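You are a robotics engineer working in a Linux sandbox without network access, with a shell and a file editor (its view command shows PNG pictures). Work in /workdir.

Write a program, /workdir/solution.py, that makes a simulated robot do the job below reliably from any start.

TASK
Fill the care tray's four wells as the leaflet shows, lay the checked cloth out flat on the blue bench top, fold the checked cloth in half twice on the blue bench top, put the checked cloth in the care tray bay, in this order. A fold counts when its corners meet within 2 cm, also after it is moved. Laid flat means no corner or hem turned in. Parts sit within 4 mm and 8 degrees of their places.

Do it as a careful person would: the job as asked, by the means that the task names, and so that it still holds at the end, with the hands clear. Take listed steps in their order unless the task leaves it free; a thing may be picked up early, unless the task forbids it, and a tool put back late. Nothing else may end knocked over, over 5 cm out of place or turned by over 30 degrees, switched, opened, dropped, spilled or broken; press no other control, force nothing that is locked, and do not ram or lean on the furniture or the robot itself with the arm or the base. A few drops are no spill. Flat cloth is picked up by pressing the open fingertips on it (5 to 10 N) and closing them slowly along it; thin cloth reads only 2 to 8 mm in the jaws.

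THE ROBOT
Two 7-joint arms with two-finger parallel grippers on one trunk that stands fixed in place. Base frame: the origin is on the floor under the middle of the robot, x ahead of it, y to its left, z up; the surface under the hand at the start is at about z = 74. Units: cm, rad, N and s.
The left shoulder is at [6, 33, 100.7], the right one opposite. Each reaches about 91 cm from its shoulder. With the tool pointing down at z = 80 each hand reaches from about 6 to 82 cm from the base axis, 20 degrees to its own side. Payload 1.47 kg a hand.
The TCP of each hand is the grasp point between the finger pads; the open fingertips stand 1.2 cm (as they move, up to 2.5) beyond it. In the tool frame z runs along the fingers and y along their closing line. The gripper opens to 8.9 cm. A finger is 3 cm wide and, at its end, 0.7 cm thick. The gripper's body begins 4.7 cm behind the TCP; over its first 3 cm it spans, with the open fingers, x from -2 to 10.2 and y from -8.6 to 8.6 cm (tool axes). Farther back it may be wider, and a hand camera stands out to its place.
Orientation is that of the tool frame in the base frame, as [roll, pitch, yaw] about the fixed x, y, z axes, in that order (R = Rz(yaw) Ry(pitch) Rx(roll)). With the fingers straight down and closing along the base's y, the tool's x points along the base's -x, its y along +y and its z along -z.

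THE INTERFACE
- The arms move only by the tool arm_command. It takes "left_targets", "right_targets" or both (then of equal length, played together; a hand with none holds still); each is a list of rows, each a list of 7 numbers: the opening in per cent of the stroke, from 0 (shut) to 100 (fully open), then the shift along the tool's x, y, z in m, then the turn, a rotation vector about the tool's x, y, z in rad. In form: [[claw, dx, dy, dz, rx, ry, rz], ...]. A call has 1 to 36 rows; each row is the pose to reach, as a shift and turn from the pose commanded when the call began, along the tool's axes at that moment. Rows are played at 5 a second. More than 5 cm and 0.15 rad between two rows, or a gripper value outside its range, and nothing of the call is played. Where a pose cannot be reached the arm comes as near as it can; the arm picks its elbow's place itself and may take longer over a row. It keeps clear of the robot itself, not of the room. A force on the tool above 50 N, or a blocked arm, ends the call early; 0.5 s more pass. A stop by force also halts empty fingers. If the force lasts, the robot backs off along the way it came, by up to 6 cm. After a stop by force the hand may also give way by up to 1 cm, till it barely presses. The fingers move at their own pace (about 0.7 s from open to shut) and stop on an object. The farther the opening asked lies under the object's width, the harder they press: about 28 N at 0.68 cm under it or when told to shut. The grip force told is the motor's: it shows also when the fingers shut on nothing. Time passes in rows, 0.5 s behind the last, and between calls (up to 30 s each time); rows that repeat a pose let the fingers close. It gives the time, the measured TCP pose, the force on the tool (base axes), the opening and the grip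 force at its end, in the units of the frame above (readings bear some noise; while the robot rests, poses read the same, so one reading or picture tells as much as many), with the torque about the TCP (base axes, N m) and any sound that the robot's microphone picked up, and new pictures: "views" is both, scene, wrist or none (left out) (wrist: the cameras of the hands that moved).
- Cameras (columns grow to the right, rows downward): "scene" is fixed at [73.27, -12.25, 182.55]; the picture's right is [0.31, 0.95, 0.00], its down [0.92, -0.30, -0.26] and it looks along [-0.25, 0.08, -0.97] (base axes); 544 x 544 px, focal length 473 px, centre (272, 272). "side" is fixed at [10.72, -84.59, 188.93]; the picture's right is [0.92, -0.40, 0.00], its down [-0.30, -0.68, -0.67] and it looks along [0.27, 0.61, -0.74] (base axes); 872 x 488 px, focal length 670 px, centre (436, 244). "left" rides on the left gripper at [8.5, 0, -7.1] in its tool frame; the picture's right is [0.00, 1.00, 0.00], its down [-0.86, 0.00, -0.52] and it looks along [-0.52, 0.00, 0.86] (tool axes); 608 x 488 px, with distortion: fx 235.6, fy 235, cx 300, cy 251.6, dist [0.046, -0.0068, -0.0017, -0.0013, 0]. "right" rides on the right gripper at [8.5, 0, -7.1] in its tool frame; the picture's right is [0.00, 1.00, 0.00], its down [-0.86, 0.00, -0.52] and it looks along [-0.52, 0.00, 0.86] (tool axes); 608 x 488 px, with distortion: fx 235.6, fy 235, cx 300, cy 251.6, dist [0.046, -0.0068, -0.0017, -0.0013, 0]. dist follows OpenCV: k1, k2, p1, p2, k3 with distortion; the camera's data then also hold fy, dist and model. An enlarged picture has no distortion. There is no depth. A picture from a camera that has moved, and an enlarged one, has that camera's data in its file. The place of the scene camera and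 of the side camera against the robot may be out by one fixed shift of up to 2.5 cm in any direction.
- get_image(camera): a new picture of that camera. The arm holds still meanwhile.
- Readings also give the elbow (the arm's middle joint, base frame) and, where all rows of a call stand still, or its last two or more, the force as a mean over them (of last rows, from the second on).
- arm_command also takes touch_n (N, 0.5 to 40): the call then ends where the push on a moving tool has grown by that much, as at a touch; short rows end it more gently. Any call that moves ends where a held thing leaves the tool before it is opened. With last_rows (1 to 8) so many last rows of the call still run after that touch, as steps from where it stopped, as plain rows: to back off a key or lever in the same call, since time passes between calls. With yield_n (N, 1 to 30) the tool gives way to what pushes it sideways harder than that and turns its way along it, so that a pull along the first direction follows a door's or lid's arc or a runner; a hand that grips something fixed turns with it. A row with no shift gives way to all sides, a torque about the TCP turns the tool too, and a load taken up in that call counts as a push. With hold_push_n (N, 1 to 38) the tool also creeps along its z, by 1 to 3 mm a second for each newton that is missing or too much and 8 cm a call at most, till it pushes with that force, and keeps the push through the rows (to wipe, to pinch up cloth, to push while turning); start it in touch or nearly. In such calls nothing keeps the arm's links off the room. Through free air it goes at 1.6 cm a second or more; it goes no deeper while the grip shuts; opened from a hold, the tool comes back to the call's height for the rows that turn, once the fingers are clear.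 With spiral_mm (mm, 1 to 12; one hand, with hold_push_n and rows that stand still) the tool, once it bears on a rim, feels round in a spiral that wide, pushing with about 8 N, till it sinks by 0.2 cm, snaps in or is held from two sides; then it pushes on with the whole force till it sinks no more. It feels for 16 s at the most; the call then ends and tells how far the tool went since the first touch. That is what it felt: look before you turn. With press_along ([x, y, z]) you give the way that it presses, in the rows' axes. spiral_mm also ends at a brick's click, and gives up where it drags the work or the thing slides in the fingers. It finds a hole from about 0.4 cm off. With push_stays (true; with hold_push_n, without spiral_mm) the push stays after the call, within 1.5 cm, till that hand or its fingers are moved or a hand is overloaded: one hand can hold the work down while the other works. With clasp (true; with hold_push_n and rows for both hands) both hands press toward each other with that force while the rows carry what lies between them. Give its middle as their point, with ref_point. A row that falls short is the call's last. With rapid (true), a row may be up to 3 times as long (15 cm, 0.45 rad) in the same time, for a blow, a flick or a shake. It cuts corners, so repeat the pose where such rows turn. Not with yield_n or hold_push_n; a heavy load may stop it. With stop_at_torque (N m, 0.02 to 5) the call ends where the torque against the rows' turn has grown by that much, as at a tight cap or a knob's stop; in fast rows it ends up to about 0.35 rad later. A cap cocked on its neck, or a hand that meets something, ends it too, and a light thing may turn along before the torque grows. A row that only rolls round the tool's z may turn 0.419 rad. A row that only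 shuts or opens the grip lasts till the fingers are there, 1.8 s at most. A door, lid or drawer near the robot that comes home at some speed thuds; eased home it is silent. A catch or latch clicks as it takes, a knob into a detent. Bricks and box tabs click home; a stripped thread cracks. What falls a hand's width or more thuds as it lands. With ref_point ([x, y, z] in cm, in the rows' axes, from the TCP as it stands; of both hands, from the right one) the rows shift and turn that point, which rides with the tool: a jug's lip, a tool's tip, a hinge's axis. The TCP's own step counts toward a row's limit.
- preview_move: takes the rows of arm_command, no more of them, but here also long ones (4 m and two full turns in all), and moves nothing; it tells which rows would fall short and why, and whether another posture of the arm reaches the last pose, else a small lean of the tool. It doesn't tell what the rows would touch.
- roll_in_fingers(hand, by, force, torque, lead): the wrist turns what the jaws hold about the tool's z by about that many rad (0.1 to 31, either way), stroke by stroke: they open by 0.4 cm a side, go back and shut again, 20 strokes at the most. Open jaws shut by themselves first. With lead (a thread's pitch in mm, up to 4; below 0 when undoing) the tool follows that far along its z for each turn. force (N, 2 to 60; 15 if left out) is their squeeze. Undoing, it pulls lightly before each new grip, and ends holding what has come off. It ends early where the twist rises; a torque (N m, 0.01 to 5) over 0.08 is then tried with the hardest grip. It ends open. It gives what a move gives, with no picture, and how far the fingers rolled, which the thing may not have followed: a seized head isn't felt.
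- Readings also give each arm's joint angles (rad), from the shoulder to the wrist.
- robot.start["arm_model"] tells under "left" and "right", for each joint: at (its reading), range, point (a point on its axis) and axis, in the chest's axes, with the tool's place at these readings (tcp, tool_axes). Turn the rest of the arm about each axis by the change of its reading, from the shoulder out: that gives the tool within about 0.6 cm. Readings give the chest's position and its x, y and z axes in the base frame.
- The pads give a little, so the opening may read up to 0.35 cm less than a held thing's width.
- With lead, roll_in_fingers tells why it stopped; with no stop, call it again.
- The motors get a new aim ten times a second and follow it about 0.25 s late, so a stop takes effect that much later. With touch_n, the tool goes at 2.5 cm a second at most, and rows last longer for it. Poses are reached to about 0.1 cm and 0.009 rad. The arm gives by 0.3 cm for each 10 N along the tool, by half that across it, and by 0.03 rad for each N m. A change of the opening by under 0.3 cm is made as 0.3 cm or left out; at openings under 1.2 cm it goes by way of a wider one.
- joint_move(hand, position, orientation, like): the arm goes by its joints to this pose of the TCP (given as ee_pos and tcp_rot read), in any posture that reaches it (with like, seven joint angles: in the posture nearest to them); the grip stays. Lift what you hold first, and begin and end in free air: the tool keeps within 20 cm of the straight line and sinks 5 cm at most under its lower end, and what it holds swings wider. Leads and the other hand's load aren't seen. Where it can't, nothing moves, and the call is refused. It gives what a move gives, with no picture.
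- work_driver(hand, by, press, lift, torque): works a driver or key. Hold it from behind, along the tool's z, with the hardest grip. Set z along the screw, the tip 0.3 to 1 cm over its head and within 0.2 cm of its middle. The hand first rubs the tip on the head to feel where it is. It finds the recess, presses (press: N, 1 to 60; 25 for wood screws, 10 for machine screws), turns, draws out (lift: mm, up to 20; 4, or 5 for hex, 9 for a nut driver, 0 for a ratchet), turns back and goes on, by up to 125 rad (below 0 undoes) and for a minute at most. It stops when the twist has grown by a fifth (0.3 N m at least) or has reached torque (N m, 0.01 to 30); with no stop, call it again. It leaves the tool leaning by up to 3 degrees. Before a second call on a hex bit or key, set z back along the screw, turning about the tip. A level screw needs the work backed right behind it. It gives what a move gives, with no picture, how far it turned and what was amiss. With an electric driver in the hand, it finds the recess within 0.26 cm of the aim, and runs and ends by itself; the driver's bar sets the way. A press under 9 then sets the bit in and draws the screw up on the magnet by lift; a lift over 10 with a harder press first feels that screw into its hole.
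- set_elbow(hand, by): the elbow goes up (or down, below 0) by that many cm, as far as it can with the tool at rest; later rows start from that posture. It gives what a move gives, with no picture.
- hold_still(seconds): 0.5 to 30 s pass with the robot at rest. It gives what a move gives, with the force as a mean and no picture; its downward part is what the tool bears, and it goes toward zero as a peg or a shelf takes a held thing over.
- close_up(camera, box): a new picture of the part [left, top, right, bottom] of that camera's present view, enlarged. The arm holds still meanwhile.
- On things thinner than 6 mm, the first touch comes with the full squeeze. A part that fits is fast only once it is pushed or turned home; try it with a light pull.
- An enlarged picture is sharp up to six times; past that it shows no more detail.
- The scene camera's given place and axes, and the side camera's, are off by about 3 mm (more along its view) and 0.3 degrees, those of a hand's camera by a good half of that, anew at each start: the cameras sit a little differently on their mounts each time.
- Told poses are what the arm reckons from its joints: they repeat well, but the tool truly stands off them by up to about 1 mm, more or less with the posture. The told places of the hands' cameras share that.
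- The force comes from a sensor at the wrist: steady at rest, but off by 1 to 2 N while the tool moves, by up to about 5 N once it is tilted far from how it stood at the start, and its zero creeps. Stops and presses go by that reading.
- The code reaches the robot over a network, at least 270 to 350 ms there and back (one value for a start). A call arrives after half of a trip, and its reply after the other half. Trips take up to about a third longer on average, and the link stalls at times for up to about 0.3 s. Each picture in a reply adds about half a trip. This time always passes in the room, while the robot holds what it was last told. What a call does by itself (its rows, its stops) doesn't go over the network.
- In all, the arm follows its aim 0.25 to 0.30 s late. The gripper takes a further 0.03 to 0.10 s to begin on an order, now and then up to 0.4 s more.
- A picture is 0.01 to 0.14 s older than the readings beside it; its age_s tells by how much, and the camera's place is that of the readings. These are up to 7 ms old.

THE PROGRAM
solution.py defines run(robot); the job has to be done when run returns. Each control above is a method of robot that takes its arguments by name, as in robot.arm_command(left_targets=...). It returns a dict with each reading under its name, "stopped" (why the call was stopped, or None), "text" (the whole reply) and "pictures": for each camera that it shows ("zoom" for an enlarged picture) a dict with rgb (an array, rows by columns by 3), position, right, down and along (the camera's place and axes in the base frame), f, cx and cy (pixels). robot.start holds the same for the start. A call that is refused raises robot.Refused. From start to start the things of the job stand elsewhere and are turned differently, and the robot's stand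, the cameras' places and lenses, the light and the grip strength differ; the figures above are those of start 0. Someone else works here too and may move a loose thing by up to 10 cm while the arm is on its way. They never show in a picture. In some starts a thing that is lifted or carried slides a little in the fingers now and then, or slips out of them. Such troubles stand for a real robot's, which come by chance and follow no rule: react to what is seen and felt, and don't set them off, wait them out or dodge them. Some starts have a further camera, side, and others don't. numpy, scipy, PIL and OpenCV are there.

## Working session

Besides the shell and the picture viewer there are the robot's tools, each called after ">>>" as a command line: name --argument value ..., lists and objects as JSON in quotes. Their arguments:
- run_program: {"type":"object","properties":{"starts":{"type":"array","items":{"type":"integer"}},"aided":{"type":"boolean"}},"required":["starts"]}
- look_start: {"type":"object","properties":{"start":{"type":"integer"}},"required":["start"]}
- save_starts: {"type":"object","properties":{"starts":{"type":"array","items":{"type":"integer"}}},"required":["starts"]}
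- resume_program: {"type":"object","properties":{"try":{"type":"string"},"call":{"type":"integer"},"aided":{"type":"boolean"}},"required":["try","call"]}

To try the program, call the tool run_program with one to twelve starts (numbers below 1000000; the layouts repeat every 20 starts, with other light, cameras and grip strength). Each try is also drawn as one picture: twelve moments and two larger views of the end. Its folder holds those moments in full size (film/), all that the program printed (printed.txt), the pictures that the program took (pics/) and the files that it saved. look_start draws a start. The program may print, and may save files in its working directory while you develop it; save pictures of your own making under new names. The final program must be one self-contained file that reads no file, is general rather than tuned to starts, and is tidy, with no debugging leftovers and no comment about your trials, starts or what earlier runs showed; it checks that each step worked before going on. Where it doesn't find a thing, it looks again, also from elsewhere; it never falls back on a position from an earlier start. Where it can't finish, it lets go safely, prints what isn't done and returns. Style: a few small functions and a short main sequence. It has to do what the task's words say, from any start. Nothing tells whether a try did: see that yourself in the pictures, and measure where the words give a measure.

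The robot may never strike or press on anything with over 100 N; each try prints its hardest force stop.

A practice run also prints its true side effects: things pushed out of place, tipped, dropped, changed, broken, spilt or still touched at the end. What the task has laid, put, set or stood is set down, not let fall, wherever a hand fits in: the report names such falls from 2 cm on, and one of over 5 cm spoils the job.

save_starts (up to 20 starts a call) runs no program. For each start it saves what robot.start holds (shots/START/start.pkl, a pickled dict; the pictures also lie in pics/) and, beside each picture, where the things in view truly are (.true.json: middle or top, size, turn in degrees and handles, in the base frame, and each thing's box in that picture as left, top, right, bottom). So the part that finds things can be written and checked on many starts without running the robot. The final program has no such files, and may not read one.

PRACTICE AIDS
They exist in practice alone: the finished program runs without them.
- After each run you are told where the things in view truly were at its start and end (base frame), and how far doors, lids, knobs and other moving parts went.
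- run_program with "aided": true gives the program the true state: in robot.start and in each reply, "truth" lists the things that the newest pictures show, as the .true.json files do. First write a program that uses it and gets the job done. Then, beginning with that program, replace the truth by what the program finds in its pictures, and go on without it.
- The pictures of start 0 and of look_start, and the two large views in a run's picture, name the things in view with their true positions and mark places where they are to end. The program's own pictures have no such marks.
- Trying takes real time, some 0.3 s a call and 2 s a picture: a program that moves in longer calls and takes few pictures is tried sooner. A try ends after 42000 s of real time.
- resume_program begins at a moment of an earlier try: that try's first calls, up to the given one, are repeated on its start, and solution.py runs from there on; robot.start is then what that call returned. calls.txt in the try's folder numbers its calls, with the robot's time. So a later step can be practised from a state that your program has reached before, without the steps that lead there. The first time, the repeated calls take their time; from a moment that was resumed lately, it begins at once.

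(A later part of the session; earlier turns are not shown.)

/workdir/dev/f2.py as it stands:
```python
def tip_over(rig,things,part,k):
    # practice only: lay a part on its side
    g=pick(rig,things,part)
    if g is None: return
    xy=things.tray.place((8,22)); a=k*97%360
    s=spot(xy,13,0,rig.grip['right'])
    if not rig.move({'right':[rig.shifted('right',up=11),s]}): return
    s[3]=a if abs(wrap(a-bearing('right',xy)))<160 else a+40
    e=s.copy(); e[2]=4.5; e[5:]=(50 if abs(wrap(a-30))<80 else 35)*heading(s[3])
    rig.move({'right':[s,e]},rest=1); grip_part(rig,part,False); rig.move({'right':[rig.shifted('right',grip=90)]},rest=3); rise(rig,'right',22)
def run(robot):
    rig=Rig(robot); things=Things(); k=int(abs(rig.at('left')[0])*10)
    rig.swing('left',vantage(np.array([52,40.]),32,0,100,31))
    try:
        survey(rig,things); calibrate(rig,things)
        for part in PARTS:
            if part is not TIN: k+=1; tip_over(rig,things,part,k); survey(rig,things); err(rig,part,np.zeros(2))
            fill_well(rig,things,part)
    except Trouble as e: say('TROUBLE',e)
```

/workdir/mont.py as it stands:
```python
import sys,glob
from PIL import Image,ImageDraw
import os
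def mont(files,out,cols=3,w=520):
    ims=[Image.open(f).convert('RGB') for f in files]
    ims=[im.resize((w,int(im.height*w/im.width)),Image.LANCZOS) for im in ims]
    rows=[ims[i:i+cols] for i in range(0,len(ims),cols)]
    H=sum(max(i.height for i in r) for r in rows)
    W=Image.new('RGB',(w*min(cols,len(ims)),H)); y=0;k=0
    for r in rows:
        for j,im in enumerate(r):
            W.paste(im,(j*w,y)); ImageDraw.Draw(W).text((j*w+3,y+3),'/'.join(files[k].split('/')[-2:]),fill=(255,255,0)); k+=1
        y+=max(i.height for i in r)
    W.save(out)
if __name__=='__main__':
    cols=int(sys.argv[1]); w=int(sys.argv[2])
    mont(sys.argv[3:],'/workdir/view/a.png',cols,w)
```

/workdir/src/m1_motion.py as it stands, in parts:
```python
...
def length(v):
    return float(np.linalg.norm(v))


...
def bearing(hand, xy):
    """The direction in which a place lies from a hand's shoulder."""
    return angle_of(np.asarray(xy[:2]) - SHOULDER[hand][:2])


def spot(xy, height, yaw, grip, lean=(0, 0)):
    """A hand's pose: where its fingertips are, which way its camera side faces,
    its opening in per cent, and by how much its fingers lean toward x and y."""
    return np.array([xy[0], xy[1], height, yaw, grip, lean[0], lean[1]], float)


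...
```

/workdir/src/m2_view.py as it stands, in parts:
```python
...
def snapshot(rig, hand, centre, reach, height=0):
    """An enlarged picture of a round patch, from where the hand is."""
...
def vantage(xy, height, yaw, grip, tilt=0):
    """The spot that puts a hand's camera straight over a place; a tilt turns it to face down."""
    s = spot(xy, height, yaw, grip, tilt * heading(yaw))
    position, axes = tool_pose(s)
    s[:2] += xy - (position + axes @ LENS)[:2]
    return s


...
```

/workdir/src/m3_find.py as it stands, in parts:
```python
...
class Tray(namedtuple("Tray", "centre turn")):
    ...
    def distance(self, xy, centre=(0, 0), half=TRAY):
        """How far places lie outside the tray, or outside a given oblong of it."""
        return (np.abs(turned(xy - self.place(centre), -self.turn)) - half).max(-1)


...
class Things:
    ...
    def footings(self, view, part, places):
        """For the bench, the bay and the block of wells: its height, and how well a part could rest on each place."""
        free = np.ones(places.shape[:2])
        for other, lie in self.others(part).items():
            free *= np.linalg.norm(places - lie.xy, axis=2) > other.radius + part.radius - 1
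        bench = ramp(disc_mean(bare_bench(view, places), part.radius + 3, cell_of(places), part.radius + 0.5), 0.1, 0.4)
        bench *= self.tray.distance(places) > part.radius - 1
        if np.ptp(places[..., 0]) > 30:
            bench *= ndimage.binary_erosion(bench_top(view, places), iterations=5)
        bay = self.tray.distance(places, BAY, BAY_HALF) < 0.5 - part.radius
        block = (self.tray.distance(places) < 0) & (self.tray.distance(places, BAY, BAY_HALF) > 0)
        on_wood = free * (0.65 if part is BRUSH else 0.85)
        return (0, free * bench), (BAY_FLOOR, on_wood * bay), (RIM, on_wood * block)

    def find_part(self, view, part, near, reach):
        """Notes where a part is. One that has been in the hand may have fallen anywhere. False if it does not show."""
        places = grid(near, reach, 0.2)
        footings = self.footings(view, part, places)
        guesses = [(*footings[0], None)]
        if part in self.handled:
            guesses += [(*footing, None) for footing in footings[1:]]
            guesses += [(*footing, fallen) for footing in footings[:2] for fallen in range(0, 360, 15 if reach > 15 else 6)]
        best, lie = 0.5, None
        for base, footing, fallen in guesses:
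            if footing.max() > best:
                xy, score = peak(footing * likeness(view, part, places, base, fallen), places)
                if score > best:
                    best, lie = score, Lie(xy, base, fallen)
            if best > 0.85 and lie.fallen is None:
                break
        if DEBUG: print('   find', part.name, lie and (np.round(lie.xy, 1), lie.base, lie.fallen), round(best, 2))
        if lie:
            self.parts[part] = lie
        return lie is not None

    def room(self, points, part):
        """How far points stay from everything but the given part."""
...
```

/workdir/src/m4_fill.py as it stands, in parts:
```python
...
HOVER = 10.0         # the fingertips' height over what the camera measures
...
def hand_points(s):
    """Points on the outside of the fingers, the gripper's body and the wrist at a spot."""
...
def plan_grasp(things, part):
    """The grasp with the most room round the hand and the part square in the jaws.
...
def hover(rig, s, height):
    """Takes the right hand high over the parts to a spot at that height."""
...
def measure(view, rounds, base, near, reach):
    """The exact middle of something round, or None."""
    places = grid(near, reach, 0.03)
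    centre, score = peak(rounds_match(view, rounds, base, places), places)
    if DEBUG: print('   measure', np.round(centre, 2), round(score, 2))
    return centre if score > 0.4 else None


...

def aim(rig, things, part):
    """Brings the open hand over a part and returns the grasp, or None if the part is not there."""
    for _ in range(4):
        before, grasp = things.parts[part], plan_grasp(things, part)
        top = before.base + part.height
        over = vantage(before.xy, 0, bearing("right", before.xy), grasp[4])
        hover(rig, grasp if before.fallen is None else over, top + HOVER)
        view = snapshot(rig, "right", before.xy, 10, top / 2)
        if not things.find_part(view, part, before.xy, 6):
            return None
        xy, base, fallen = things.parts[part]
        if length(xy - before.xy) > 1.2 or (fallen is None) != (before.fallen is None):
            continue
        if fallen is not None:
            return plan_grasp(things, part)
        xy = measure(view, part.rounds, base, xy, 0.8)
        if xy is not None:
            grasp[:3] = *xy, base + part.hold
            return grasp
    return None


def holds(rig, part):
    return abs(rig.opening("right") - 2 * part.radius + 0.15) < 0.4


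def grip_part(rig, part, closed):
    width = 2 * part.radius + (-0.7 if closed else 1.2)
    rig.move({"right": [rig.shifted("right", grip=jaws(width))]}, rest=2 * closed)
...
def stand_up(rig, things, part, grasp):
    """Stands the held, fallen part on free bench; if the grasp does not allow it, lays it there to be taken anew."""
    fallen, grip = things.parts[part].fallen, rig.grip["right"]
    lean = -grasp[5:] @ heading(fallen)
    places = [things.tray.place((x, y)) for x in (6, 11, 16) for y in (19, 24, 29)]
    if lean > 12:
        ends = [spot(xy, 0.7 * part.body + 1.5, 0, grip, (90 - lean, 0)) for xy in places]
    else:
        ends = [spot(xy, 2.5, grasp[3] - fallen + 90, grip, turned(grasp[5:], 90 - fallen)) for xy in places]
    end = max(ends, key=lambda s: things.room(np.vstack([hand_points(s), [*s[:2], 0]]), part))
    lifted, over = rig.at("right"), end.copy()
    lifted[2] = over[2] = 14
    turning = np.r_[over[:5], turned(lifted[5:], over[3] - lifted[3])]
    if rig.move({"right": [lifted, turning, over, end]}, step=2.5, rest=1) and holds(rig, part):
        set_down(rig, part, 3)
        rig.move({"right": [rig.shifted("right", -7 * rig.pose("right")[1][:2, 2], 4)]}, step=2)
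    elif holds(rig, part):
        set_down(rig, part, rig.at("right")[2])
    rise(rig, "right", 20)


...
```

>>> run_program --starts '[31,33,35]' --aided true

```text
start 31: the program ran to its end; ended at 886 s after 334 calls; force stops 0; side effects: none; picture: runs/036_start31/film.png
truly, at the start (base frame, cm): flax oil bottle middle [58.4, -43.7, 78.9], turned -39.0 degrees; wax tin middle [50.7, -7.1, 75.7], turned 80.0 degrees; scouring salt jar middle [59.1, -36.5, 77.5], turned -49.0 degrees; pot brush middle [57.6, -21.6, 77.5], turned 89.0 degrees; checked cloth middle [41.1, 31.4, 75.7], its own corners [[36.4, 34.2, 74.1], [30.5, 27.9, 74.7], [46.6, 33.7, 75.7], [49.1, 41.2, 74.4]], 26% lying open; blue bench top top [53.0, 0.0, 74.0], turned -90.0 degrees; care tray bay top [33.5, -33.0, 74.6], turned -90.0 degrees; care tray middle [36.6, -33.0, 75.4], turned -90.0 degrees; leaflet middle [75.5, -29.0, 87.3], turned -90.0 degrees
truly, at the end (base frame, cm): flax oil bottle middle [47.4, -24.6, 80.3], turned -134.0 degrees; wax tin middle [47.4, -30.2, 77.1], turned 80.0 degrees; scouring salt jar middle [47.4, -35.8, 78.9], turned 143.0 degrees; pot brush middle [46.8, -6.7, 76.1], turned 170.0 degrees; checked cloth middle [41.1, 31.4, 75.7], its own corners [[36.4, 34.2, 74.1], [30.5, 27.9, 74.7], [46.6, 33.7, 75.7], [49.1, 41.2, 74.4]], 26% lying open; blue bench top top [53.0, 0.0, 74.0], turned -90.0 degrees; care tray bay top [33.5, -33.0, 74.6], turned -90.0 degrees; care tray middle [36.6, -33.0, 75.4], turned -90.0 degrees; leaflet middle [75.5, -29.0, 87.3], turned -90.0 degrees
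STANDUP flax oil bottle [  43.9  -13.4    1.  -120.    63.1    8.    13.9]
RETRY flax oil bottle 82.9
STANDUP flax oil bottle [  44.2  -12.8    1.  -120.    63.1    8.    13.9]
RETRY flax oil bottle 131.9
STANDUP scouring salt jar [ 49.  -11.4   1.  168.   66.4   0.   -0. ]
RETRY scouring salt jar 276.1
STANDUP scouring salt jar [ 51.1 -11.5   1.  162.   66.4   0.   -0. ]
RETRY scouring salt jar 324.4
STANDUP scouring salt jar [ 42.7  -4.    1.   84.   66.4  -2.9 -27.8]
RETRY scouring salt jar 371.8
STANDUP scouring salt jar [ 43.1  -2.3   1.   12.   66.4 -27.4  -5.8]
RETRY scouring salt jar 415.1
STANDUP scouring salt jar [ 43.8  -1.4   1.   18.   66.4 -26.6  -8.7]
RETRY scouring salt jar 467.6
RETRY pot brush 574.9
RETRY pot brush 609.0
RETRY pot brush 644.0
RETRY pot brush 678.4
RETRY pot brush 712.2
RETRY pot brush 745.3
RETRY pot brush 778.7
RETRY pot brush 812.0
RETRY pot brush 845.7
RETRY pot brush 879.8
TROUBLE the pot brush is not in its well

start 33: the program ran to its end; ended at 535 s after 202 calls; force stops 1, the hardest at 50 N; side effects: none; picture: runs/036_start33/film.png
truly, at the start (base frame, cm): flax oil bottle middle [73.5, -32.8, 78.9], turned -6.0 degrees; wax tin middle [67.4, -1.1, 75.7], turned -171.0 degrees; scouring salt jar middle [57.5, 4.4, 77.5], turned -148.0 degrees; pot brush middle [74.3, -18.9, 77.5], turned -163.0 degrees; checked cloth middle [59.9, 40.5, 75.8], its own corners [[54.8, 44.2, 74.1], [47.3, 38.9, 74.8], [66.5, 37.4, 74.1], [67.5, 50.1, 74.2]], 29% lying open; blue bench top top [68.0, 10.0, 74.0], turned -90.0 degrees; care tray bay top [48.5, -23.0, 74.6], turned -90.0 degrees; care tray middle [51.6, -23.0, 75.4], turned -90.0 degrees
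truly, at the end (base frame, cm): flax oil bottle middle [62.6, -14.7, 80.3], turned 73.0 degrees; wax tin middle [62.5, -20.2, 77.1], turned -158.0 degrees; scouring salt jar middle [62.5, -25.9, 78.9], turned 137.0 degrees; pot brush middle [62.4, -31.2, 78.9], turned 71.0 degrees; checked cloth middle [59.9, 40.5, 75.8], its own corners [[54.8, 44.2, 74.1], [47.3, 38.9, 74.8], [66.5, 37.4, 74.1], [67.5, 50.1, 74.2]], 29% lying open; blue bench top top [68.0, 10.0, 74.0], turned -90.0 degrees; care tray bay top [48.5, -23.0, 74.6], turned -90.0 degrees; care tray middle [51.6, -23.0, 75.4], turned -90.0 degrees; leaflet middle [90.8, -16.5, 87.3], turned -90.0 degrees
STANDUP flax oil bottle [ 5.71e+01  1.00e-01  1.00e+00  1.44e+02  6.31e+01 -0.00e+00  0.00e+00]
RETRY flax oil bottle 91.1
STANDUP flax oil bottle [67.6  5.6  1.  90.  63.1  5.1  3.2]
RETRY flax oil bottle 132.7
STANDUP flax oil bottle [ 57.3  -4.2   1.  -96.   63.1   0.    0. ]
RETRY flax oil bottle 175.1
RETRY flax oil bottle 208.8
STANDUP flax oil bottle [ 50.5   2.4   1.  144.   63.1  22.7 -16.5]
RETRY flax oil bottle 262.6
STANDUP scouring salt jar [58.1 -5.1  1.  60.  66.4 -0.  -0. ]
RETRY scouring salt jar 385.7
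STANDUP scouring salt jar [ 57.6   5.7   1.   90.   66.4  -0.  -16. ]
RETRY scouring salt jar 433.1

start 35: the program ran to its end; ended at 764 s after 300 calls; force stops 0; side effects: none; picture: runs/036_start35/film.png
truly, at the start (base frame, cm): flax oil bottle middle [71.7, -16.9, 78.9], turned -38.0 degrees; wax tin middle [71.6, 1.9, 75.7], turned -160.0 degrees; scouring salt jar middle [73.5, -24.1, 77.5], turned -94.0 degrees; pot brush middle [73.0, -32.9, 77.5], turned -25.0 degrees; checked cloth middle [54.7, 46.0, 75.8], its own corners [[47.7, 47.4, 74.1], [45.6, 38.4, 74.8], [60.8, 50.8, 74.1], [57.3, 58.5, 74.3]], 27% lying open; blue bench top top [68.0, 10.0, 74.0], turned -90.0 degrees; care tray bay top [48.5, -23.0, 74.6], turned -90.0 degrees; pizza box lid flap middle [55.0, -94.5, 74.1], turned to 0.0 degrees (shut 90.0, open 0.0)
truly, at the end (base frame, cm): flax oil bottle middle [63.1, -17.0, 80.3], turned -139.0 degrees; wax tin middle [62.5, -20.4, 77.1], turned 81.0 degrees; scouring salt jar middle [62.4, -25.9, 78.9], turned -152.0 degrees; pot brush middle [64.3, -2.8, 76.1], turned -114.0 degrees; checked cloth middle [54.7, 46.0, 75.8], its own corners [[47.7, 47.4, 74.1], [45.6, 38.4, 74.8], [60.8, 50.8, 74.1], [57.3, 58.5, 74.3]], 27% lying open; blue bench top top [68.0, 10.0, 74.0], turned -90.0 degrees; care tray bay top [48.5, -23.0, 74.6], turned -90.0 degrees; care tray middle [51.6, -23.0, 75.4], turned -90.0 degrees
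truly, parts that move: pizza box lid flap turns from 90 (shut) to 0 (open) degrees: 0 at the start, 0 to 0 on the way, 0 at the end
STANDUP flax oil bottle [ 57.1  -1.1   1.  180.   63.1  28.   -0. ]
RETRY flax oil bottle 100.2
RETRY scouring salt jar 218.2
STANDUP scouring salt jar [ 60.5  -5.2   1.  102.   66.4   0.   -0. ]
RETRY scouring salt jar 260.8
STANDUP scouring salt jar [68.6  7.5  1.  90.  66.4  8.4  5.4]
RETRY scouring salt jar 297.3
STANDUP scouring salt jar [ 69.2   7.6   1.  -90.   66.4   9.3   5.9]
RETRY scouring salt jar 342.9
STANDUP scouring salt jar [ 57.1   6.    1.   84.   66.4  -1.7 -15.9]
RETRY scouring salt jar 390.3
RETRY pot brush 483.8
RETRY pot brush 504.5
RETRY pot brush 540.5
RETRY pot brush 569.2
RETRY pot brush 598.5
RETRY pot brush 635.2
RETRY pot brush 665.7
RETRY pot brush 695.6
RETRY pot brush 727.1
RETRY pot brush 756.4
TROUBLE the pot brush is not in its well
```

```bash
cd /workdir; for s in 31 33 35; do echo == $s; grep -E "TRUE|STANDUP|STOP|SHORT" runs/036_start$s/log.txt | cut -c1-150 | awk '!(/TRUE pot/ && c++>2)' | head -60; done
```

```text
== 31
  TRUE flax oil bottle [ 43.5 -14. ] foot 73.2 tilt 90 t 51.5
STANDUP flax oil bottle [  43.9  -13.4    1.  -120.    63.1    8.    13.9]
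   STOP call 28 t=81.4 stopped in row 5 (right hand): the held thing left the tool; the commanded pose is now the
  TRUE flax oil bottle [ 43.7 -13.4] foot 73.2 tilt 90 t 82.9
STANDUP flax oil bottle [  44.2  -12.8    1.  -120.    63.1    8.    13.9]
   STOP call 42 t=127.5 stopped in row 6 (right hand): the force on the tool changed by as much as was asked; the 
  TRUE flax oil bottle [41.5 -4. ] foot 74.0 tilt 0 t 131.9
  TRUE flax oil bottle [-0.02  0.13] foot 77.3 tilt 0 t 183.5
   STOP call 61 t=185.8 stopped in row 6 (right hand): the force on the tool changed by as much as was asked; the 
  TRUE flax oil bottle [-0.02  0.13] foot 75.4 tilt 0 t 189.7
  TRUE wax tin [0.09 0.07] foot 77.2 tilt 1 t 207.6
   STOP call 74 t=209.8 stopped in row 6 (right hand): the force on the tool changed by as much as was asked; the 
  TRUE wax tin [-0.01  0.07] foot 75.4 tilt 0 t 213.7
  TRUE scouring salt jar [ 47.5 -11.2] foot 73.3 tilt 90 t 244.7
STANDUP scouring salt jar [ 49.  -11.4   1.  168.   66.4   0.   -0. ]
   STOP call 99 t=274.8 stopped in row 10 (right hand): the held thing left the tool; the commanded pose is now th
  TRUE scouring salt jar [ 49.7 -11.3] foot 73.4 tilt 90 t 276.1
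STANDUP scouring salt jar [ 51.1 -11.5   1.  162.   66.4   0.   -0. ]
   STOP call 113 t=320.1 stopped in row 5 (right hand): the force on the tool changed by as much as was asked; the 
  TRUE scouring salt jar [42.4 -5.5] foot 73.4 tilt 90 t 324.4
STANDUP scouring salt jar [ 42.7  -4.    1.   84.   66.4  -2.9 -27.8]
   STOP call 131 t=370.5 stopped in row 19 (right hand): the held thing left the tool; the commanded pose is now th
  TRUE scouring salt jar [41.7 -2.6] foot 73.5 tilt 90 t 371.8
STANDUP scouring salt jar [ 43.1  -2.3   1.   12.   66.4 -27.4  -5.8]
   STOP call 145 t=413.7 stopped in row 5 (right hand): the held thing left the tool; the commanded pose is now the
  TRUE scouring salt jar [42.3 -1.8] foot 73.2 tilt 90 t 415.1
STANDUP scouring salt jar [ 43.8  -1.4   1.   18.   66.4 -26.6  -8.7]
   STOP call 160 t=463.2 stopped in row 6 (right hand): the force on the tool changed by as much as was asked; the 
  TRUE scouring salt jar [41.4 -3.9] foot 74.0 tilt 0 t 467.6
  TRUE scouring salt jar [0.13 0.02] foot 77.2 tilt 1 t 508.8
   STOP call 177 t=511.0 stopped in row 6 (right hand): the force on the tool changed by as much as was asked; the 
  TRUE scouring salt jar [0.03 0.12] foot 75.4 tilt 0 t 516.0
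  TRUE pot brush [46.8 -6.7] foot 73.2 tilt 94 t 546.9
  TRUE pot brush [46.8 -6.7] foot 73.2 tilt 94 t 574.9
  TRUE pot brush [46.8 -6.7] foot 73.2 tilt 94 t 609.0
== 33
   STOP call 14 t=41.9 stopped in row 13 (right hand): the force on the tool passed its limit at 50 N (the readin
  TRUE flax oil bottle [56.5  0.6] foot 73.6 tilt 90 t 51.2
STANDUP flax oil bottle [ 5.71e+01  1.00e-01  1.00e+00  1.44e+02  6.31e+01 -0.00e+00  0.00e+00]
   STOP call 29 t=86.3 stopped in row 5 (right hand): the force on the tool changed by as much as was asked; the 
  TRUE flax oil bottle [67.6  6.5] foot 73.6 tilt 90 t 91.1
STANDUP flax oil bottle [67.6  5.6  1.  90.  63.1  5.1  3.2]
   STOP call 44 t=128.2 stopped in row 6 (right hand): the force on the tool changed by as much as was asked; the 
  TRUE flax oil bottle [57.4 -3.4] foot 73.7 tilt 90 t 132.7
STANDUP flax oil bottle [ 57.3  -4.2   1.  -96.   63.1   0.    0. ]
   STOP call 59 t=170.6 stopped in row 6 (right hand): the force on the tool changed by as much as was asked; the 
  TRUE flax oil bottle [57.5 -3.5] foot 73.7 tilt 90 t 175.1
  TRUE flax oil bottle [50.1  3. ] foot 73.5 tilt 90 t 208.8
STANDUP flax oil bottle [ 50.5   2.4   1.  144.   63.1  22.7 -16.5]
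   STOP call 87 t=258.1 stopped in row 7 (right hand): the force on the tool changed by as much as was asked; the 
  TRUE flax oil bottle [56.9 -4.2] foot 74.0 tilt 0 t 262.6
  TRUE flax oil bottle [-0.    0.04] foot 77.3 tilt 1 t 289.6
   STOP call 102 t=291.9 stopped in row 6 (right hand): the force on the tool changed by as much as was asked; the 
  TRUE flax oil bottle [0.2  0.14] foot 75.4 tilt 0 t 296.2
  TRUE wax tin [0.01 0.19] foot 77.3 tilt 0 t 314.1
   STOP call 115 t=316.5 stopped in row 6 (right hand): the force on the tool changed by as much as was asked; the 
  TRUE wax tin [0.11 0.19] foot 75.4 tilt 0 t 320.6
  TRUE scouring salt jar [58.7 -3.6] foot 73.2 tilt 90 t 348.5
STANDUP scouring salt jar [58.1 -5.1  1.  60.  66.4 -0.  -0. ]
   STOP call 141 t=380.8 stopped in row 6 (right hand): the force on the tool changed by as much as was asked; the 
  TRUE scouring salt jar [57.6  4.3] foot 73.2 tilt 90 t 385.7
STANDUP scouring salt jar [ 57.6   5.7   1.   90.   66.4  -0.  -16. ]
   STOP call 157 t=428.6 stopped in row 6 (right hand): the force on the tool changed by as much as was asked; the 
  TRUE scouring salt jar [56.6  5.8] foot 74.0 tilt 0 t 433.1
  TRUE scouring salt jar [0.04 0.24] foot 77.4 tilt 0 t 463.3
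   STOP call 172 t=465.7 stopped in row 6 (right hand): the force on the tool changed by as much as was asked; the 
  TRUE scouring salt jar [0.14 0.14] foot 75.4 tilt 0 t 470.0
  TRUE pot brush [58.7 -0.8] foot 74.0 tilt 0 t 502.3
  TRUE pot brush [-0.07 -0.01] foot 77.2 tilt 0 t 528.1
   STOP call 198 t=530.4 stopped in row 6 (right hand): the force on the tool changed by as much as was asked; the 
  TRUE pot brush [0.03 0.09] foot 75.4 tilt 0 t 534.7
== 35
  TRUE flax oil bottle [56.5 -1.2] foot 73.2 tilt 90 t 49.8
STANDUP flax oil bottle [ 57.1  -1.1   1.  180.   63.1  28.   -0. ]
   STOP call 30 t=94.6 stopped in row 6 (right hand): the force on the tool changed by as much as was asked; the 
  TRUE flax oil bottle [56.6  5.9] foot 74.0 tilt 0 t 100.2
  TRUE flax oil bottle [-0.02  0.03] foot 77.5 tilt 0 t 129.8
   STOP call 45 t=132.2 stopped in row 6 (right hand): the force on the tool changed by as much as was asked; the 
  TRUE flax oil bottle [-0.02  0.03] foot 75.4 tilt 0 t 136.6
  TRUE wax tin [ 0.08 -0.06] foot 77.3 tilt 1 t 161.7
   STOP call 59 t=164.2 stopped in row 6 (right hand): the force on the tool changed by as much as was asked; the 
  TRUE wax tin [ 0.08 -0.06] foot 75.4 tilt 0 t 168.5
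  TRUE scouring salt jar [60.2 -3.7] foot 73.8 tilt 90 t 201.3
  TRUE scouring salt jar [60.2 -3.7] foot 73.8 tilt 90 t 218.2
STANDUP scouring salt jar [ 60.5  -5.2   1.  102.   66.4   0.   -0. ]
   STOP call 94 t=259.3 stopped in row 35 (right hand): the held thing left the tool; the commanded pose is now th
  TRUE scouring salt jar [68.7  6.2] foot 73.5 tilt 90 t 260.8
STANDUP scouring salt jar [68.6  7.5  1.  90.  66.4  8.4  5.4]
   STOP call 106 t=295.6 stopped in row 5 (right hand): the held thing left the tool; the commanded pose is now the
  TRUE scouring salt jar [69.2  6.2] foot 73.2 tilt 90 t 297.3
STANDUP scouring salt jar [ 69.2   7.6   1.  -90.   66.4   9.3   5.9]
   STOP call 119 t=338.2 stopped in row 6 (right hand): the force on the tool changed by as much as was asked; the 
  TRUE scouring salt jar [57.2  4.6] foot 73.3 tilt 90 t 342.9
STANDUP scouring salt jar [ 57.1   6.    1.   84.   66.4  -1.7 -15.9]
   STOP call 135 t=385.5 stopped in row 6 (right hand): the force on the tool changed by as much as was asked; the 
  TRUE scouring salt jar [56.6  5.8] foot 74.0 tilt 0 t 390.3
  TRUE scouring salt jar [0.   0.02] foot 77.2 tilt 0 t 421.7
   STOP call 150 t=423.9 stopped in row 6 (right hand): the force on the tool changed by as much as was asked; the 
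  TRUE scouring salt jar [0.   0.02] foot 75.4 tilt 0 t 428.4
  TRUE pot brush [59.2 -1.7] foot 74.0 tilt 0 t 460.9
   STOP call 175 t=482.4 stopped in row 6 (right hand): the held thing left the tool; the commanded pose is now the
  TRUE pot brush [64.3 -2.8] foot 73.0 tilt 94 t 483.8
  TRUE pot brush [64.3 -2.8] foot 73.0 tilt 94 t 504.5
   STOP call 198 t=539.1 stopped in row 3 (right hand): the force on the tool changed by as much as was asked; the 
   STOP call 243 t=633.8 stopped in row 3 (right hand): the force on the tool changed by as much as was asked; the 
   STOP call 256 t=664.3 stopped in row 3 (right hand): the force on the tool changed by as much as was asked; the 
   STOP call 269 t=694.1 stopped in row 4 (right hand): the force on the tool changed by as much as was asked; the 
   STOP call 282 t=725.7 stopped in row 3 (right hand): the force on the tool changed by as much as was asked; the 
   STOP call 295 t=755.0 stopped in row 3 (right hand): the force on the tool changed by as much as was asked; the 
```

View /workdir/runs/036_start35/film.png

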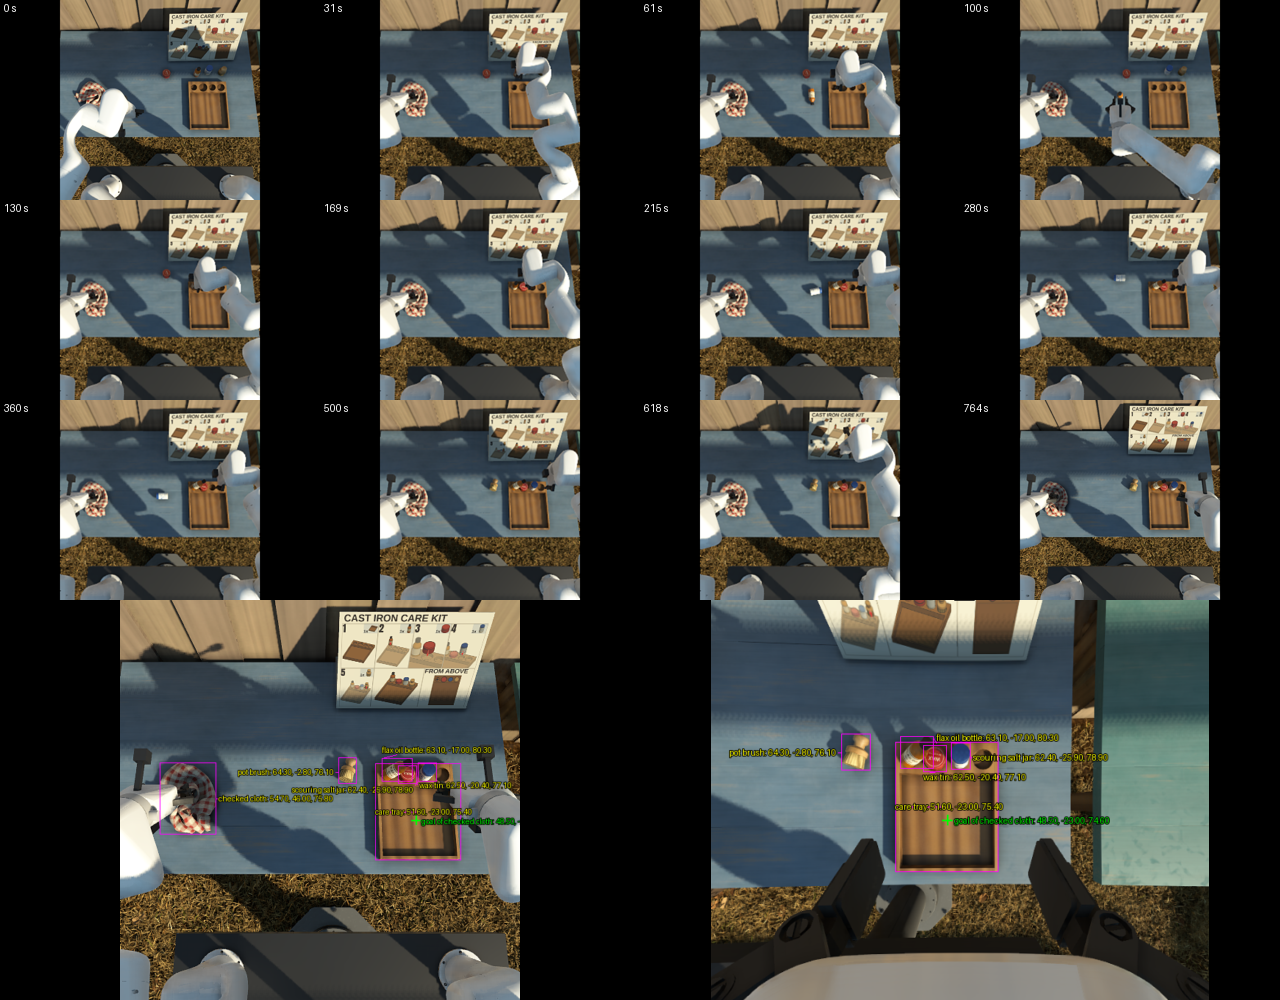

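```bash
cd /workdir; grep -n -A32 "call 175" runs/036_start35/log.txt | cut -c1-150; echo; grep -A14 "TRUE pot brush" runs/036_start31/log.txt | head -16 | cut -c1-150; python3 mont.py 4 360 $(ls runs/036_start35/pics/*zoom.png | awk -F/ '{n=substr($NF,1,3)+0} n>175&&n<200') $(ls runs/036_start31/pics/*zoom.png | tail -5)
```

```text
115:   STOP call 175 t=482.4 stopped in row 6 (right hand): the held thing left the tool; the commanded pose is now the
116-RETRY pot brush 483.8
117-  TRUE pot brush [64.3 -2.8] foot 73.0 tilt 94 t 483.8
118-   find pot brush (array([ 84.8, -15.1]), 0, 255) 1.0
119-   measure [ 62.4  -31.17] 0.89
120-   find pot brush None 0.5
121-RETRY pot brush 504.5
122-  TRUE pot brush [64.3 -2.8] foot 73.0 tilt 94 t 504.5
123-   find pot brush (array([ 84.8, -15.1]), 0, 255) 1.0
124-   measure [ 62.4  -31.17] 0.88
125-   find pot brush (array([ 83.2, -10.9]), 0, 264) 0.51
126-   find pot brush (array([83.1, -5. ]), 0, 276) 0.67
127-   find pot brush (array([83.1, -4.4]), 0, 270) 0.71
128-   STOP call 198 t=539.1 stopped in row 3 (right hand): the force on the tool changed by as much as was asked; the 
129-RETRY pot brush 540.5
130-  TRUE pot brush [64.3 -2.8] foot 73.0 tilt 94 t 540.5
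131-   find pot brush (array([ 85.6, -14.9]), 0, 255) 1.0
132-   measure [ 62.38 -31.19] 0.88
133-   find pot brush (array([ 84.3, -10.7]), 0, 264) 0.71
134-   find pot brush (array([ 84.6, -14.8]), 0, 282) 0.67
135-   find pot brush (array([ 84.3, -10.7]), 0, 264) 0.67
136-   find pot brush (array([ 84.5, -14.8]), 0, 282) 0.68
137-RETRY pot brush 569.2
138-  TRUE pot brush [64.3 -2.8] foot 73.0 tilt 94 t 569.2
139-   find pot brush (array([ 85.5, -17.3]), 0, 75) 1.0
140-   measure [ 62.42 -31.19] 0.88
141-   find pot brush (array([ 84.2, -18.8]), 0, 90) 0.59
142-   find pot brush (array([ 84.6, -15.3]), 0, 246) 0.7
143-   find pot brush (array([ 84.2, -10.6]), 0, 264) 0.68
144-   find pot brush (array([85. , -4.6]), 0, 264) 0.69
145-RETRY pot brush 598.5
146-  TRUE pot brush [64.3 -2.8] foot 73.0 tilt 94 t 598.5
147-   find pot brush (array([ 85.5, -17.3]), 0, 75) 1.0

  TRUE pot brush [46.8 -6.7] foot 73.2 tilt 94 t 546.9
   measure [ 47.4  -41.16] 0.93
   find pot brush (array([46.4, -7.9]), 0, None) 0.92
   find pot brush (array([47., -7.]), 0, 60) 1.0
   find pot brush (array([46.4, -7.9]), 0, None) 0.92
   find pot brush (array([47., -7.]), 0, 60) 1.0
RETRY pot brush 574.9
  TRUE pot brush [46.8 -6.7] foot 73.2 tilt 94 t 574.9
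   find pot brush (array([46.9, -7. ]), 0, 60) 1.0
   measure [ 47.39 -41.16] 0.93
   find pot brush (array([46.4, -7.9]), 0, None) 0.92
   find pot brush (array([46.9, -7. ]), 0, 60) 1.0
   find pot brush (array([46.4, -7.9]), 0, None) 0.92
   find pot brush (array([47., -7.]), 0, 60) 1.0
RETRY pot brush 609.0
  TRUE pot brush [46.8 -6.7] foot 73.2 tilt 94 t 609.0
```

View /workdir/view/a.png

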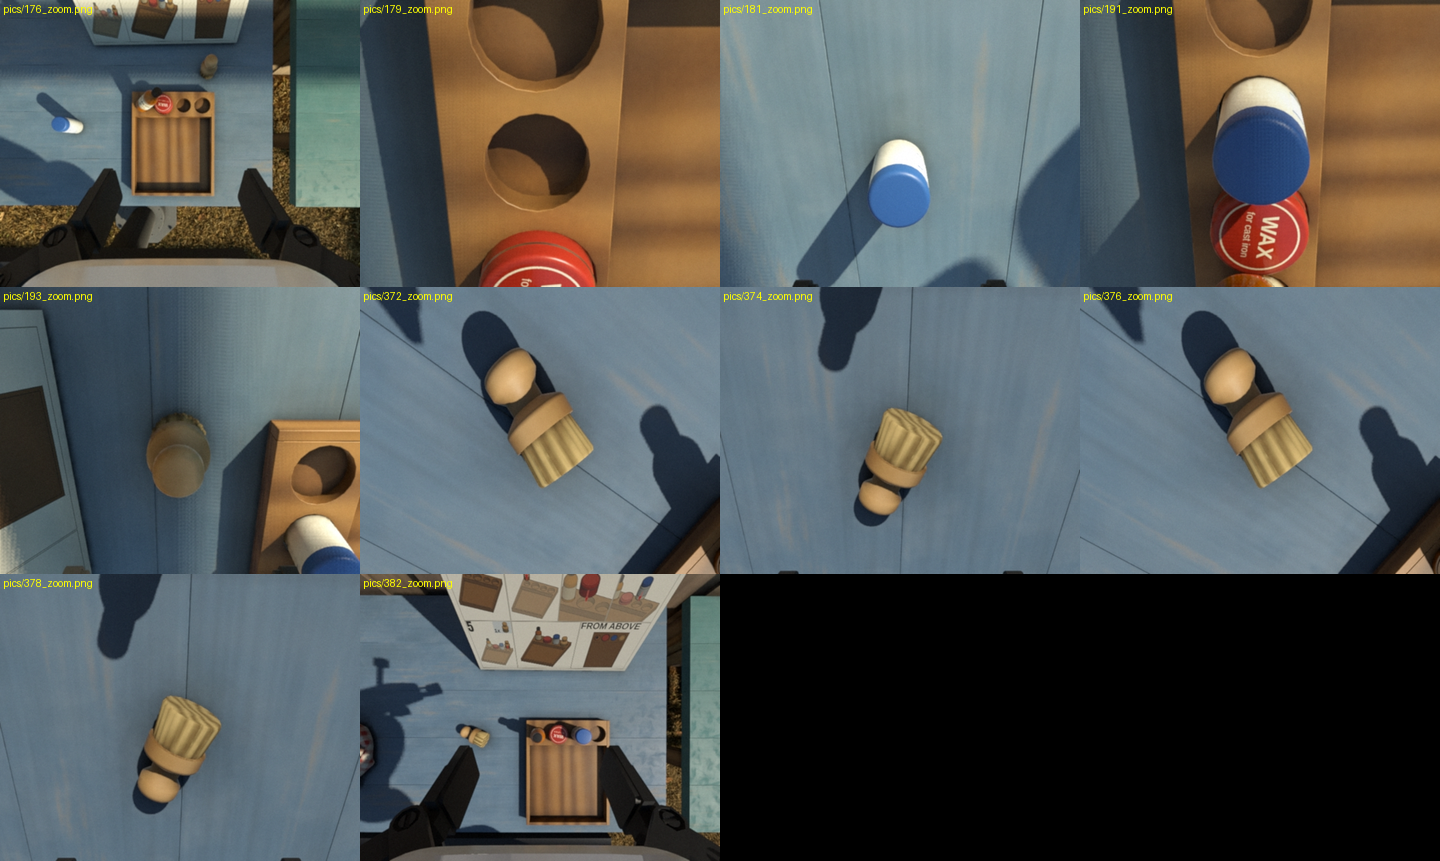

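```bash
cd /workdir; python3 - <<'E'
p='src/m3_find.py'; s=open(p).read()
s=s.replace('''        bench *= self.tray.distance(places) > part.radius - 1
''','''        bench *= self.tray.distance(places) > part.radius - 1
        if self.leaflet:
            bench *= (places[..., 0] < self.leaflet[0] - 1) | (places[..., 1] > self.leaflet[1] + 2)
''')
s=s.replace('''    def find_part(self, view, part, near, reach):
        """Notes where a part is. One that has been in the hand may have fallen anywhere. False if it does not show."""''','''    def find_part(self, view, part, near, reach, standing=False):
        """Notes where a part is. One that has been in the hand may have fallen anywhere. False if it does not show."""''')
s=s.replace('''            guesses += [(*footing, fallen) for footing in footings[:2] for fallen in range(0, 360, 15 if reach > 15 else 6)]
''','''        if part in self.handled and not standing:
            guesses += [(*footing, fallen) for footing in footings[:2] for fallen in range(0, 360, 15 if reach > 15 else 6)]
''')
open(p,'w').write(s)
p='src/m4_fill.py'; s=open(p).read()
a=s.index('def aim('); b=s.index('def holds')
s=s[:a]+'''def look_again(rig, things, part, s, standing):
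    """Looks at a part from over a spot. How far it is from where it was thought to be, or None."""
    xy, base, _ = things.parts[part]
    hover(rig, s, base + part.height + HOVER)
    if things.find_part(snapshot(rig, "right", xy, 10, (base + part.height) / 2), part, xy, 6, standing):
        return length(things.parts[part].xy - xy)
    return None


def aim(rig, things, part):
    """Brings the open hand over a part and returns the grasp, or None if the part is not there."""
    for _ in range(3 * (part in things.handled)):
        xy = things.parts[part].xy
        off = look_again(rig, things, part, vantage(xy, 0, bearing("right", xy), 80), False)
        if off is None:
            return None
        if off < 1.5:
            break
    if things.parts[part].fallen is not None:
        grasp = plan_grasp(things, part)
        hover(rig, grasp, part.height + HOVER)
        return grasp
    for _ in range(3):
        grasp = plan_grasp(things, part)
        off = look_again(rig, things, part, grasp, True)
        if off is None:
            return None
        xy, base, _ = things.parts[part]
        xy = measure(things.view, part.rounds, base, xy, 0.8) if off < 1.2 else None
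        if xy is not None:
            grasp[:3] = *xy, base + part.hold
            return grasp
    return None


'''+s[b:]
# simpler: return the view
a=s.index('def look_again'); b=s.index('def holds')
s=s[:a]+'''def aim(rig, things, part):
    """Brings the open hand over a part and returns the grasp, or None if the part is not there.

    Whether a part stands or has fallen is judged with the camera straight over it."""
    standing = part not in things.handled
    for _ in range(5):
        before, grasp = things.parts[part], plan_grasp(things, part)
        top = before.base + part.height
        hover(rig, grasp if standing else vantage(before.xy, 0, bearing("right", before.xy), 80), top + HOVER)
        view = snapshot(rig, "right", before.xy, 10, top / 2)
        if not things.find_part(view, part, before.xy, 6, standing):
            return None
        xy, base, fallen = things.parts[part]
        if length(xy - before.xy) > 1.2:
            continue
        if fallen is not None:
            grasp = plan_grasp(things, part)
            hover(rig, grasp, top + HOVER)
            return grasp
        xy = measure(view, part.rounds, base, xy, 0.8) if standing else None
        if xy is not None:
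            grasp[:3] = *xy, base + part.hold
            return grasp
        standing = True
    return None


'''+s[b:]
s=s.replace("for x in (6, 11, 16) for y in (19, 24, 29)]","for x in (6, 11) for y in (22, 26, 31)]")
s=s.replace("end = max(ends, key=lambda s: things.room(np.vstack([hand_points(s), [*s[:2], 0]]), part))","end = max(ends, key=lambda s: min(things.room(np.vstack([hand_points(s), [*s[:2], 0]]), part), 5))")
open(p,'w').write(s)
E
./mk.sh src/m[0-4]*.py dev/dbg.py dev/f2.py; cat dev/lib4.py dev/e10.py dev/e13.py dev/e5.py dev/ortho.py
```

```text
def pinch(rig,places,opening=45,force=6):
    ok=rig.move({h:[spot(xy,14,yaw,opening),spot(xy,0.5,yaw,opening)] for h,(xy,yaw) in places.items()})
    assert ok
    gs=[opening]*3+list(np.arange(opening-7,14,-7))+[0]*4
    rig.play({h:[spot(xy,0.5,yaw,g) for g in gs] for h,(xy,yaw) in places.items()},hold_push_n=force)
    info(rig,places,'pinch')
    rig.move({h:[rig.shifted(h,up=0.3)] for h in places},rest=2); info(rig,places,'squeezed')
def pair(c,th,w,z,grip=0,lean=(0,0)):
    return {'left':spot(c+w*heading(th),z,th,grip,lean),'right':spot(c-w*heading(th),z,th-180,grip,lean)}
def together(rig,steps,**kw):
    ok=rig.move({h:[s[h] for s in steps] for h in steps[0]},**kw)
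    if not ok: print('FAILED MOVE'); info(rig); raise SystemExit
def release(rig,hs,g=30):
    rig.move({h:[rig.shifted(h,grip=g)] for h in hs},rest=1)
    rig.move({h:[rig.shifted(h,-8*rig.pose(h)[1][:2,2],8)] for h in hs},step=2)
def fold(rig,L,R_,opening,centre,th2,head):
    th=angle_of(L-R_); c=(L+R_)/2; w=length(L-R_)/2; d=heading(head)
    together(rig,[pair(c,th,max(w,14),20,opening)])
    pinch(rig,{'left':(L,th),'right':(R_,th-180)},opening); fz(rig)
    end=centre+7*d
    together(rig,[pair(c,th,w,4),pair(c,th,w,20),pair(end-22*d,th2,w,20),pair(end-22*d,th2,w,17)],step=2.5,rest=3); cc(rig,'hang')
    together(rig,[pair(end-14*d,th2,w,12.5,0,-10*d),pair(end-3*d,th2,w,2.3,0,-25*d),pair(end,th2,w,1.3,0,-25*d)],step=2); cc(rig,'laid')
    release(rig,HANDS)
    rig.move({'left':[spot((45,40),25,40,45)],'right':[spot((45,-15),25,-40,45)]})
    top(rig,'left',centre); info(rig); return cc(rig,'free')
def pinch(rig,places,opening=45,force=6):
    ok=rig.move({h:[spot(xy,14,yaw,opening),spot(xy,0.5,yaw,opening)] for h,(xy,yaw) in places.items()})
    assert ok
    gs=[opening]*3+list(np.arange(opening-7,14,-7))+[0]*4
    rig.play({h:[spot(xy,0.5,yaw,g) for g in gs] for h,(xy,yaw) in places.items()},hold_push_n=force)
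    info(rig,places,'pinch')
    rig.move({h:[rig.shifted(h,up=0.3)] for h in places},rest=2); info(rig,places,'squeezed')
def pair(c,th,w,z,grip=0,lean=(0,0)):
    return {'left':spot(c+w*heading(th),z,th,grip,lean),'right':spot(c-w*heading(th),z,th-180,grip,lean)}
def together(rig,steps,**kw):
    ok=rig.move({h:[s[h] for s in steps] for h in steps[0]},**kw)
    if not ok: print('FAILED MOVE'); info(rig); raise SystemExit
def release(rig,hs,g=30):
    rig.move({h:[rig.shifted(h,grip=g)] for h in hs},rest=1)
    rig.move({h:[rig.shifted(h,-8*rig.pose(h)[1][:2,2],8)] for h in hs},step=2)
def fold(rig,L,R_,opening,centre,th2,head):
    th=angle_of(L-R_); c=(L+R_)/2; w=length(L-R_)/2; d=heading(head)
    together(rig,[pair(c,th,max(w,14),20,opening)])
    pinch(rig,{'left':(L,th),'right':(R_,th-180)},opening); fz(rig)
    end=centre+7*d
    together(rig,[pair(c,th,w,4),pair(c,th,w,20),pair(end-22*d,th2,w,20),pair(end-22*d,th2,w,17)],step=2.5,rest=3); cc(rig,'hang')
    together(rig,[pair(end-14*d,th2,w,12.5,0,-10*d),pair(end-3*d,th2,w,2.3,0,-25*d),pair(end,th2,w,1.3,0,-25*d)],step=2); cc(rig,'laid')
    release(rig,HANDS)
    rig.move({'left':[spot((45,40),25,40,45)],'right':[spot((45,-15),25,-40,45)]})
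    top(rig,'left',centre); info(rig); return cc(rig,'free')
def run(robot):
    rig=Rig(robot); k=cc(rig)
    print(rig.swing('left',spot((48,35),22,60,45)),rig.swing('right',spot((48,-10),22,-60,45))); info(rig)
    L=(k[0]+k[3])/2; R_=(k[1]+k[2])/2; e=unit(L-R_)
    k=fold(rig,L-2*e,R_+2*e,45,np.array([50,21.]),145,235)
    m=k.mean(0); d=heading(235); q=np.array(tr(rig)['corners'])[:,:2]; f=q[np.argsort(q@d)[2:]].mean(0); u=unit(m-f); print(m,f)
    k=fold(rig,m-1.7*u,f+2.0*u,59,np.array([48,14.]),90,180)
def run(robot):
    rig=Rig(robot); k=cc(rig); h='right'
    rig.swing('left',spot((35,48),25,30,45))
    rig.swing('right',spot((45,5),22,80,45))
    E=np.array([39.6,14.1]); out=heading(180); yaw=90; op=45
    pin=E-3.0*out; lean=-5*out
    S=lambda g,z: spot(pin+out*g/100*STROKE/2,z,yaw,g,lean)
    rig.move({h:[S(op,8),S(op,1.0)]})
    rig.play({h:[S(op,1.0)]*5},hold_push_n=6); info(rig,[h],'press'); fz(rig,[h]); print(rig.now['right_wrist_torque'])
    z=rig.at(h)[2]
    rig.play({h:[S(g,z) for g in [op,38,31,24,17,0,0,0,0]]},hold_push_n=6); info(rig,[h],'pinch'); fz(rig,[h]); cc(rig); print(tr(rig)['corners'])
    g=pin
    rig.move({h:[spot(g,4,yaw,0),spot(g-7*out,15,yaw,0),spot(g-7*out,28,yaw,0)]},step=2.5); cc(rig); info(rig,['right']); rig.call('get_image',camera='right'); rig.call('get_image',camera='left')
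    if np.array(tr(rig)['own_corners'])[:,2].min()<80: return
    bay=np.array([33.5,-28]); d=heading(90)
    W=lambda a,z,t=0: spot(bay+a*d,0.6+z,0,0,-t*d)
    rig.move({h:[W(-16,28),W(-16,19)]},step=3,rest=3); cc(rig); rig.call('get_image',camera='scene')
    rig.move({h:[W(-8,13.5),W(4,2.5,15),W(6.5,1.3,20)]},step=2); cc(rig); fz(rig,['right'])
    release(rig,['right'],30)
    top(rig,'right',bay+[4,0]); cc(rig); print(tr(rig))
SLOW=(45,45,45,38,31,24,17,0,0,0,0)
def look2(b,xy):
    b.go(step=4,left=[([xy[0],xy[1]+16,Z+22],down(60),45)],right=[([45,-15,Z+25],down(-90),45)])
    top(b,'left',xy); return cc(b)[:,:2]
def wipe(b,L,R_,v,force=4):
    th=ang(L-R_); spec={'left':(L,down(th)),'right':(R_,down(th-180))}
    b.go(**{h:[([*xy,Z+12],R,45),([*xy,Z+2.9],R,45)] for h,(xy,R) in spec.items()})
    e=unit(L-R_)
    b.play({h:[(b.pose(h)[0]+np.r_[(v+sg*0.5*e)*f,0],spec[h][1],45) for f in (0,0,0,.15,.3,.5,.7,.85,1,1)] for h,sg in (('left',1),('right',-1))},hold_push_n=force)
    for h in BOTH: b.info(h,'wipe')
    b.go(step=3,**{h:[(b.pose(h)[0]+[0,0,10],)] for h in BOTH})
def rel(b,hs,g=30):
    b.go(**{h:[(None,None,g)] for h in hs},hold=1)
    b.go(step=2,**{h:[(b.pose(h)[0]-8*b.pose(h)[1][:,2],)] for h in hs})
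def run(robot):
    b=Bot(robot)
    k=cc(b)[:,:2]
    c,th,w=hem(b,k[0],k[1],1,3.2); w-=0.1; fz(b)
    duo(b,(0,19),90,w,[(41,6,0,0),(47,20,0,0),(55,34,0,0),(69,34,0,0),(69,32,0,0)],0,step=3.5,hold=3); cc(b); fz(b)
    duo(b,(0,19),90,w,[(56,24,0,0),(35,4,0,0),(32,3,0,0),(32,0.4,0,0)],0,step=2); cc(b); fz(b)
    rel(b,BOTH,45)
    k=look2(b,(46,19))
    e=unit(k[3]-k[2]); n=np.array([e[1],-e[0]])
    wipe(b,k[3]-1.7*e-2.6*n,k[2]+1.7*e-2.6*n,n*8)
    k=look2(b,(50,19))
    L=(k[0]+k[3])/2; Rr=(k[1]+k[2])/2; e=unit(L-Rr)
    c,th,w=grab(b,L-2*e,Rr+2*e)
    duo(b,c,th,w,[(0,4,0,0),(0,19,0,0),(-10,19,0,0),(-10,17,0,0)],th+90,step=2.5,hold=3); cc(b)
    duo(b,c,th,w,[(-2,12.5,10,0),(9,2,25,0),(12,1.2,25,0)],th+90,step=2)
    rel(b,BOTH,25)
    k=look2(b,c)
import sys,json,numpy as np,cv2
from PIL import Image
def ortho(f,x0,x1,y0,y1,z=74.1,s=22):
    j=json.load(open(f[:-4]+'.json')); im=np.array(Image.open(f).convert('RGB'))
    X,Y=np.meshgrid(np.arange(x1,x0,-1/s),np.arange(y1,y0,-1/s),indexing='ij')
    d=np.stack([X,Y,np.full_like(X,z)],-1)-j['position']; w=d@j['along']
    u=j['cx']+j['f']*(d@j['right'])/w; v=j['cy']+j['f']*(d@j['down'])/w
    o=cv2.remap(im,(u-.5).astype('f4'),(v-.5).astype('f4'),cv2.INTER_CUBIC)
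    o=(255*(o/255.)**0.7).astype('u1')
    for x in range(int(np.ceil(x0/5)*5),int(x1),5): r=int((x1-x)*s); cv2.line(o,(0,r),(14,r),(255,255,0)); cv2.putText(o,str(x),(16,r+4),0,.4,(255,255,0))
    for y in range(int(np.ceil(y0/5)*5),int(y1),5): c=int((y1-y)*s); cv2.line(o,(c,0),(c,14),(255,255,0)); cv2.putText(o,str(y),(c-8,26),0,.4,(255,255,0))
    return o
if __name__=='__main__':
    b=list(map(float,sys.argv[1:5])); fs=sys.argv[5:]
    s=min(22,1800/len(fs)/(b[3]-b[2]))
    Image.fromarray(np.hstack([ortho(f,*b,s=s) for f in fs])).save('/workdir/view/a.png')
```

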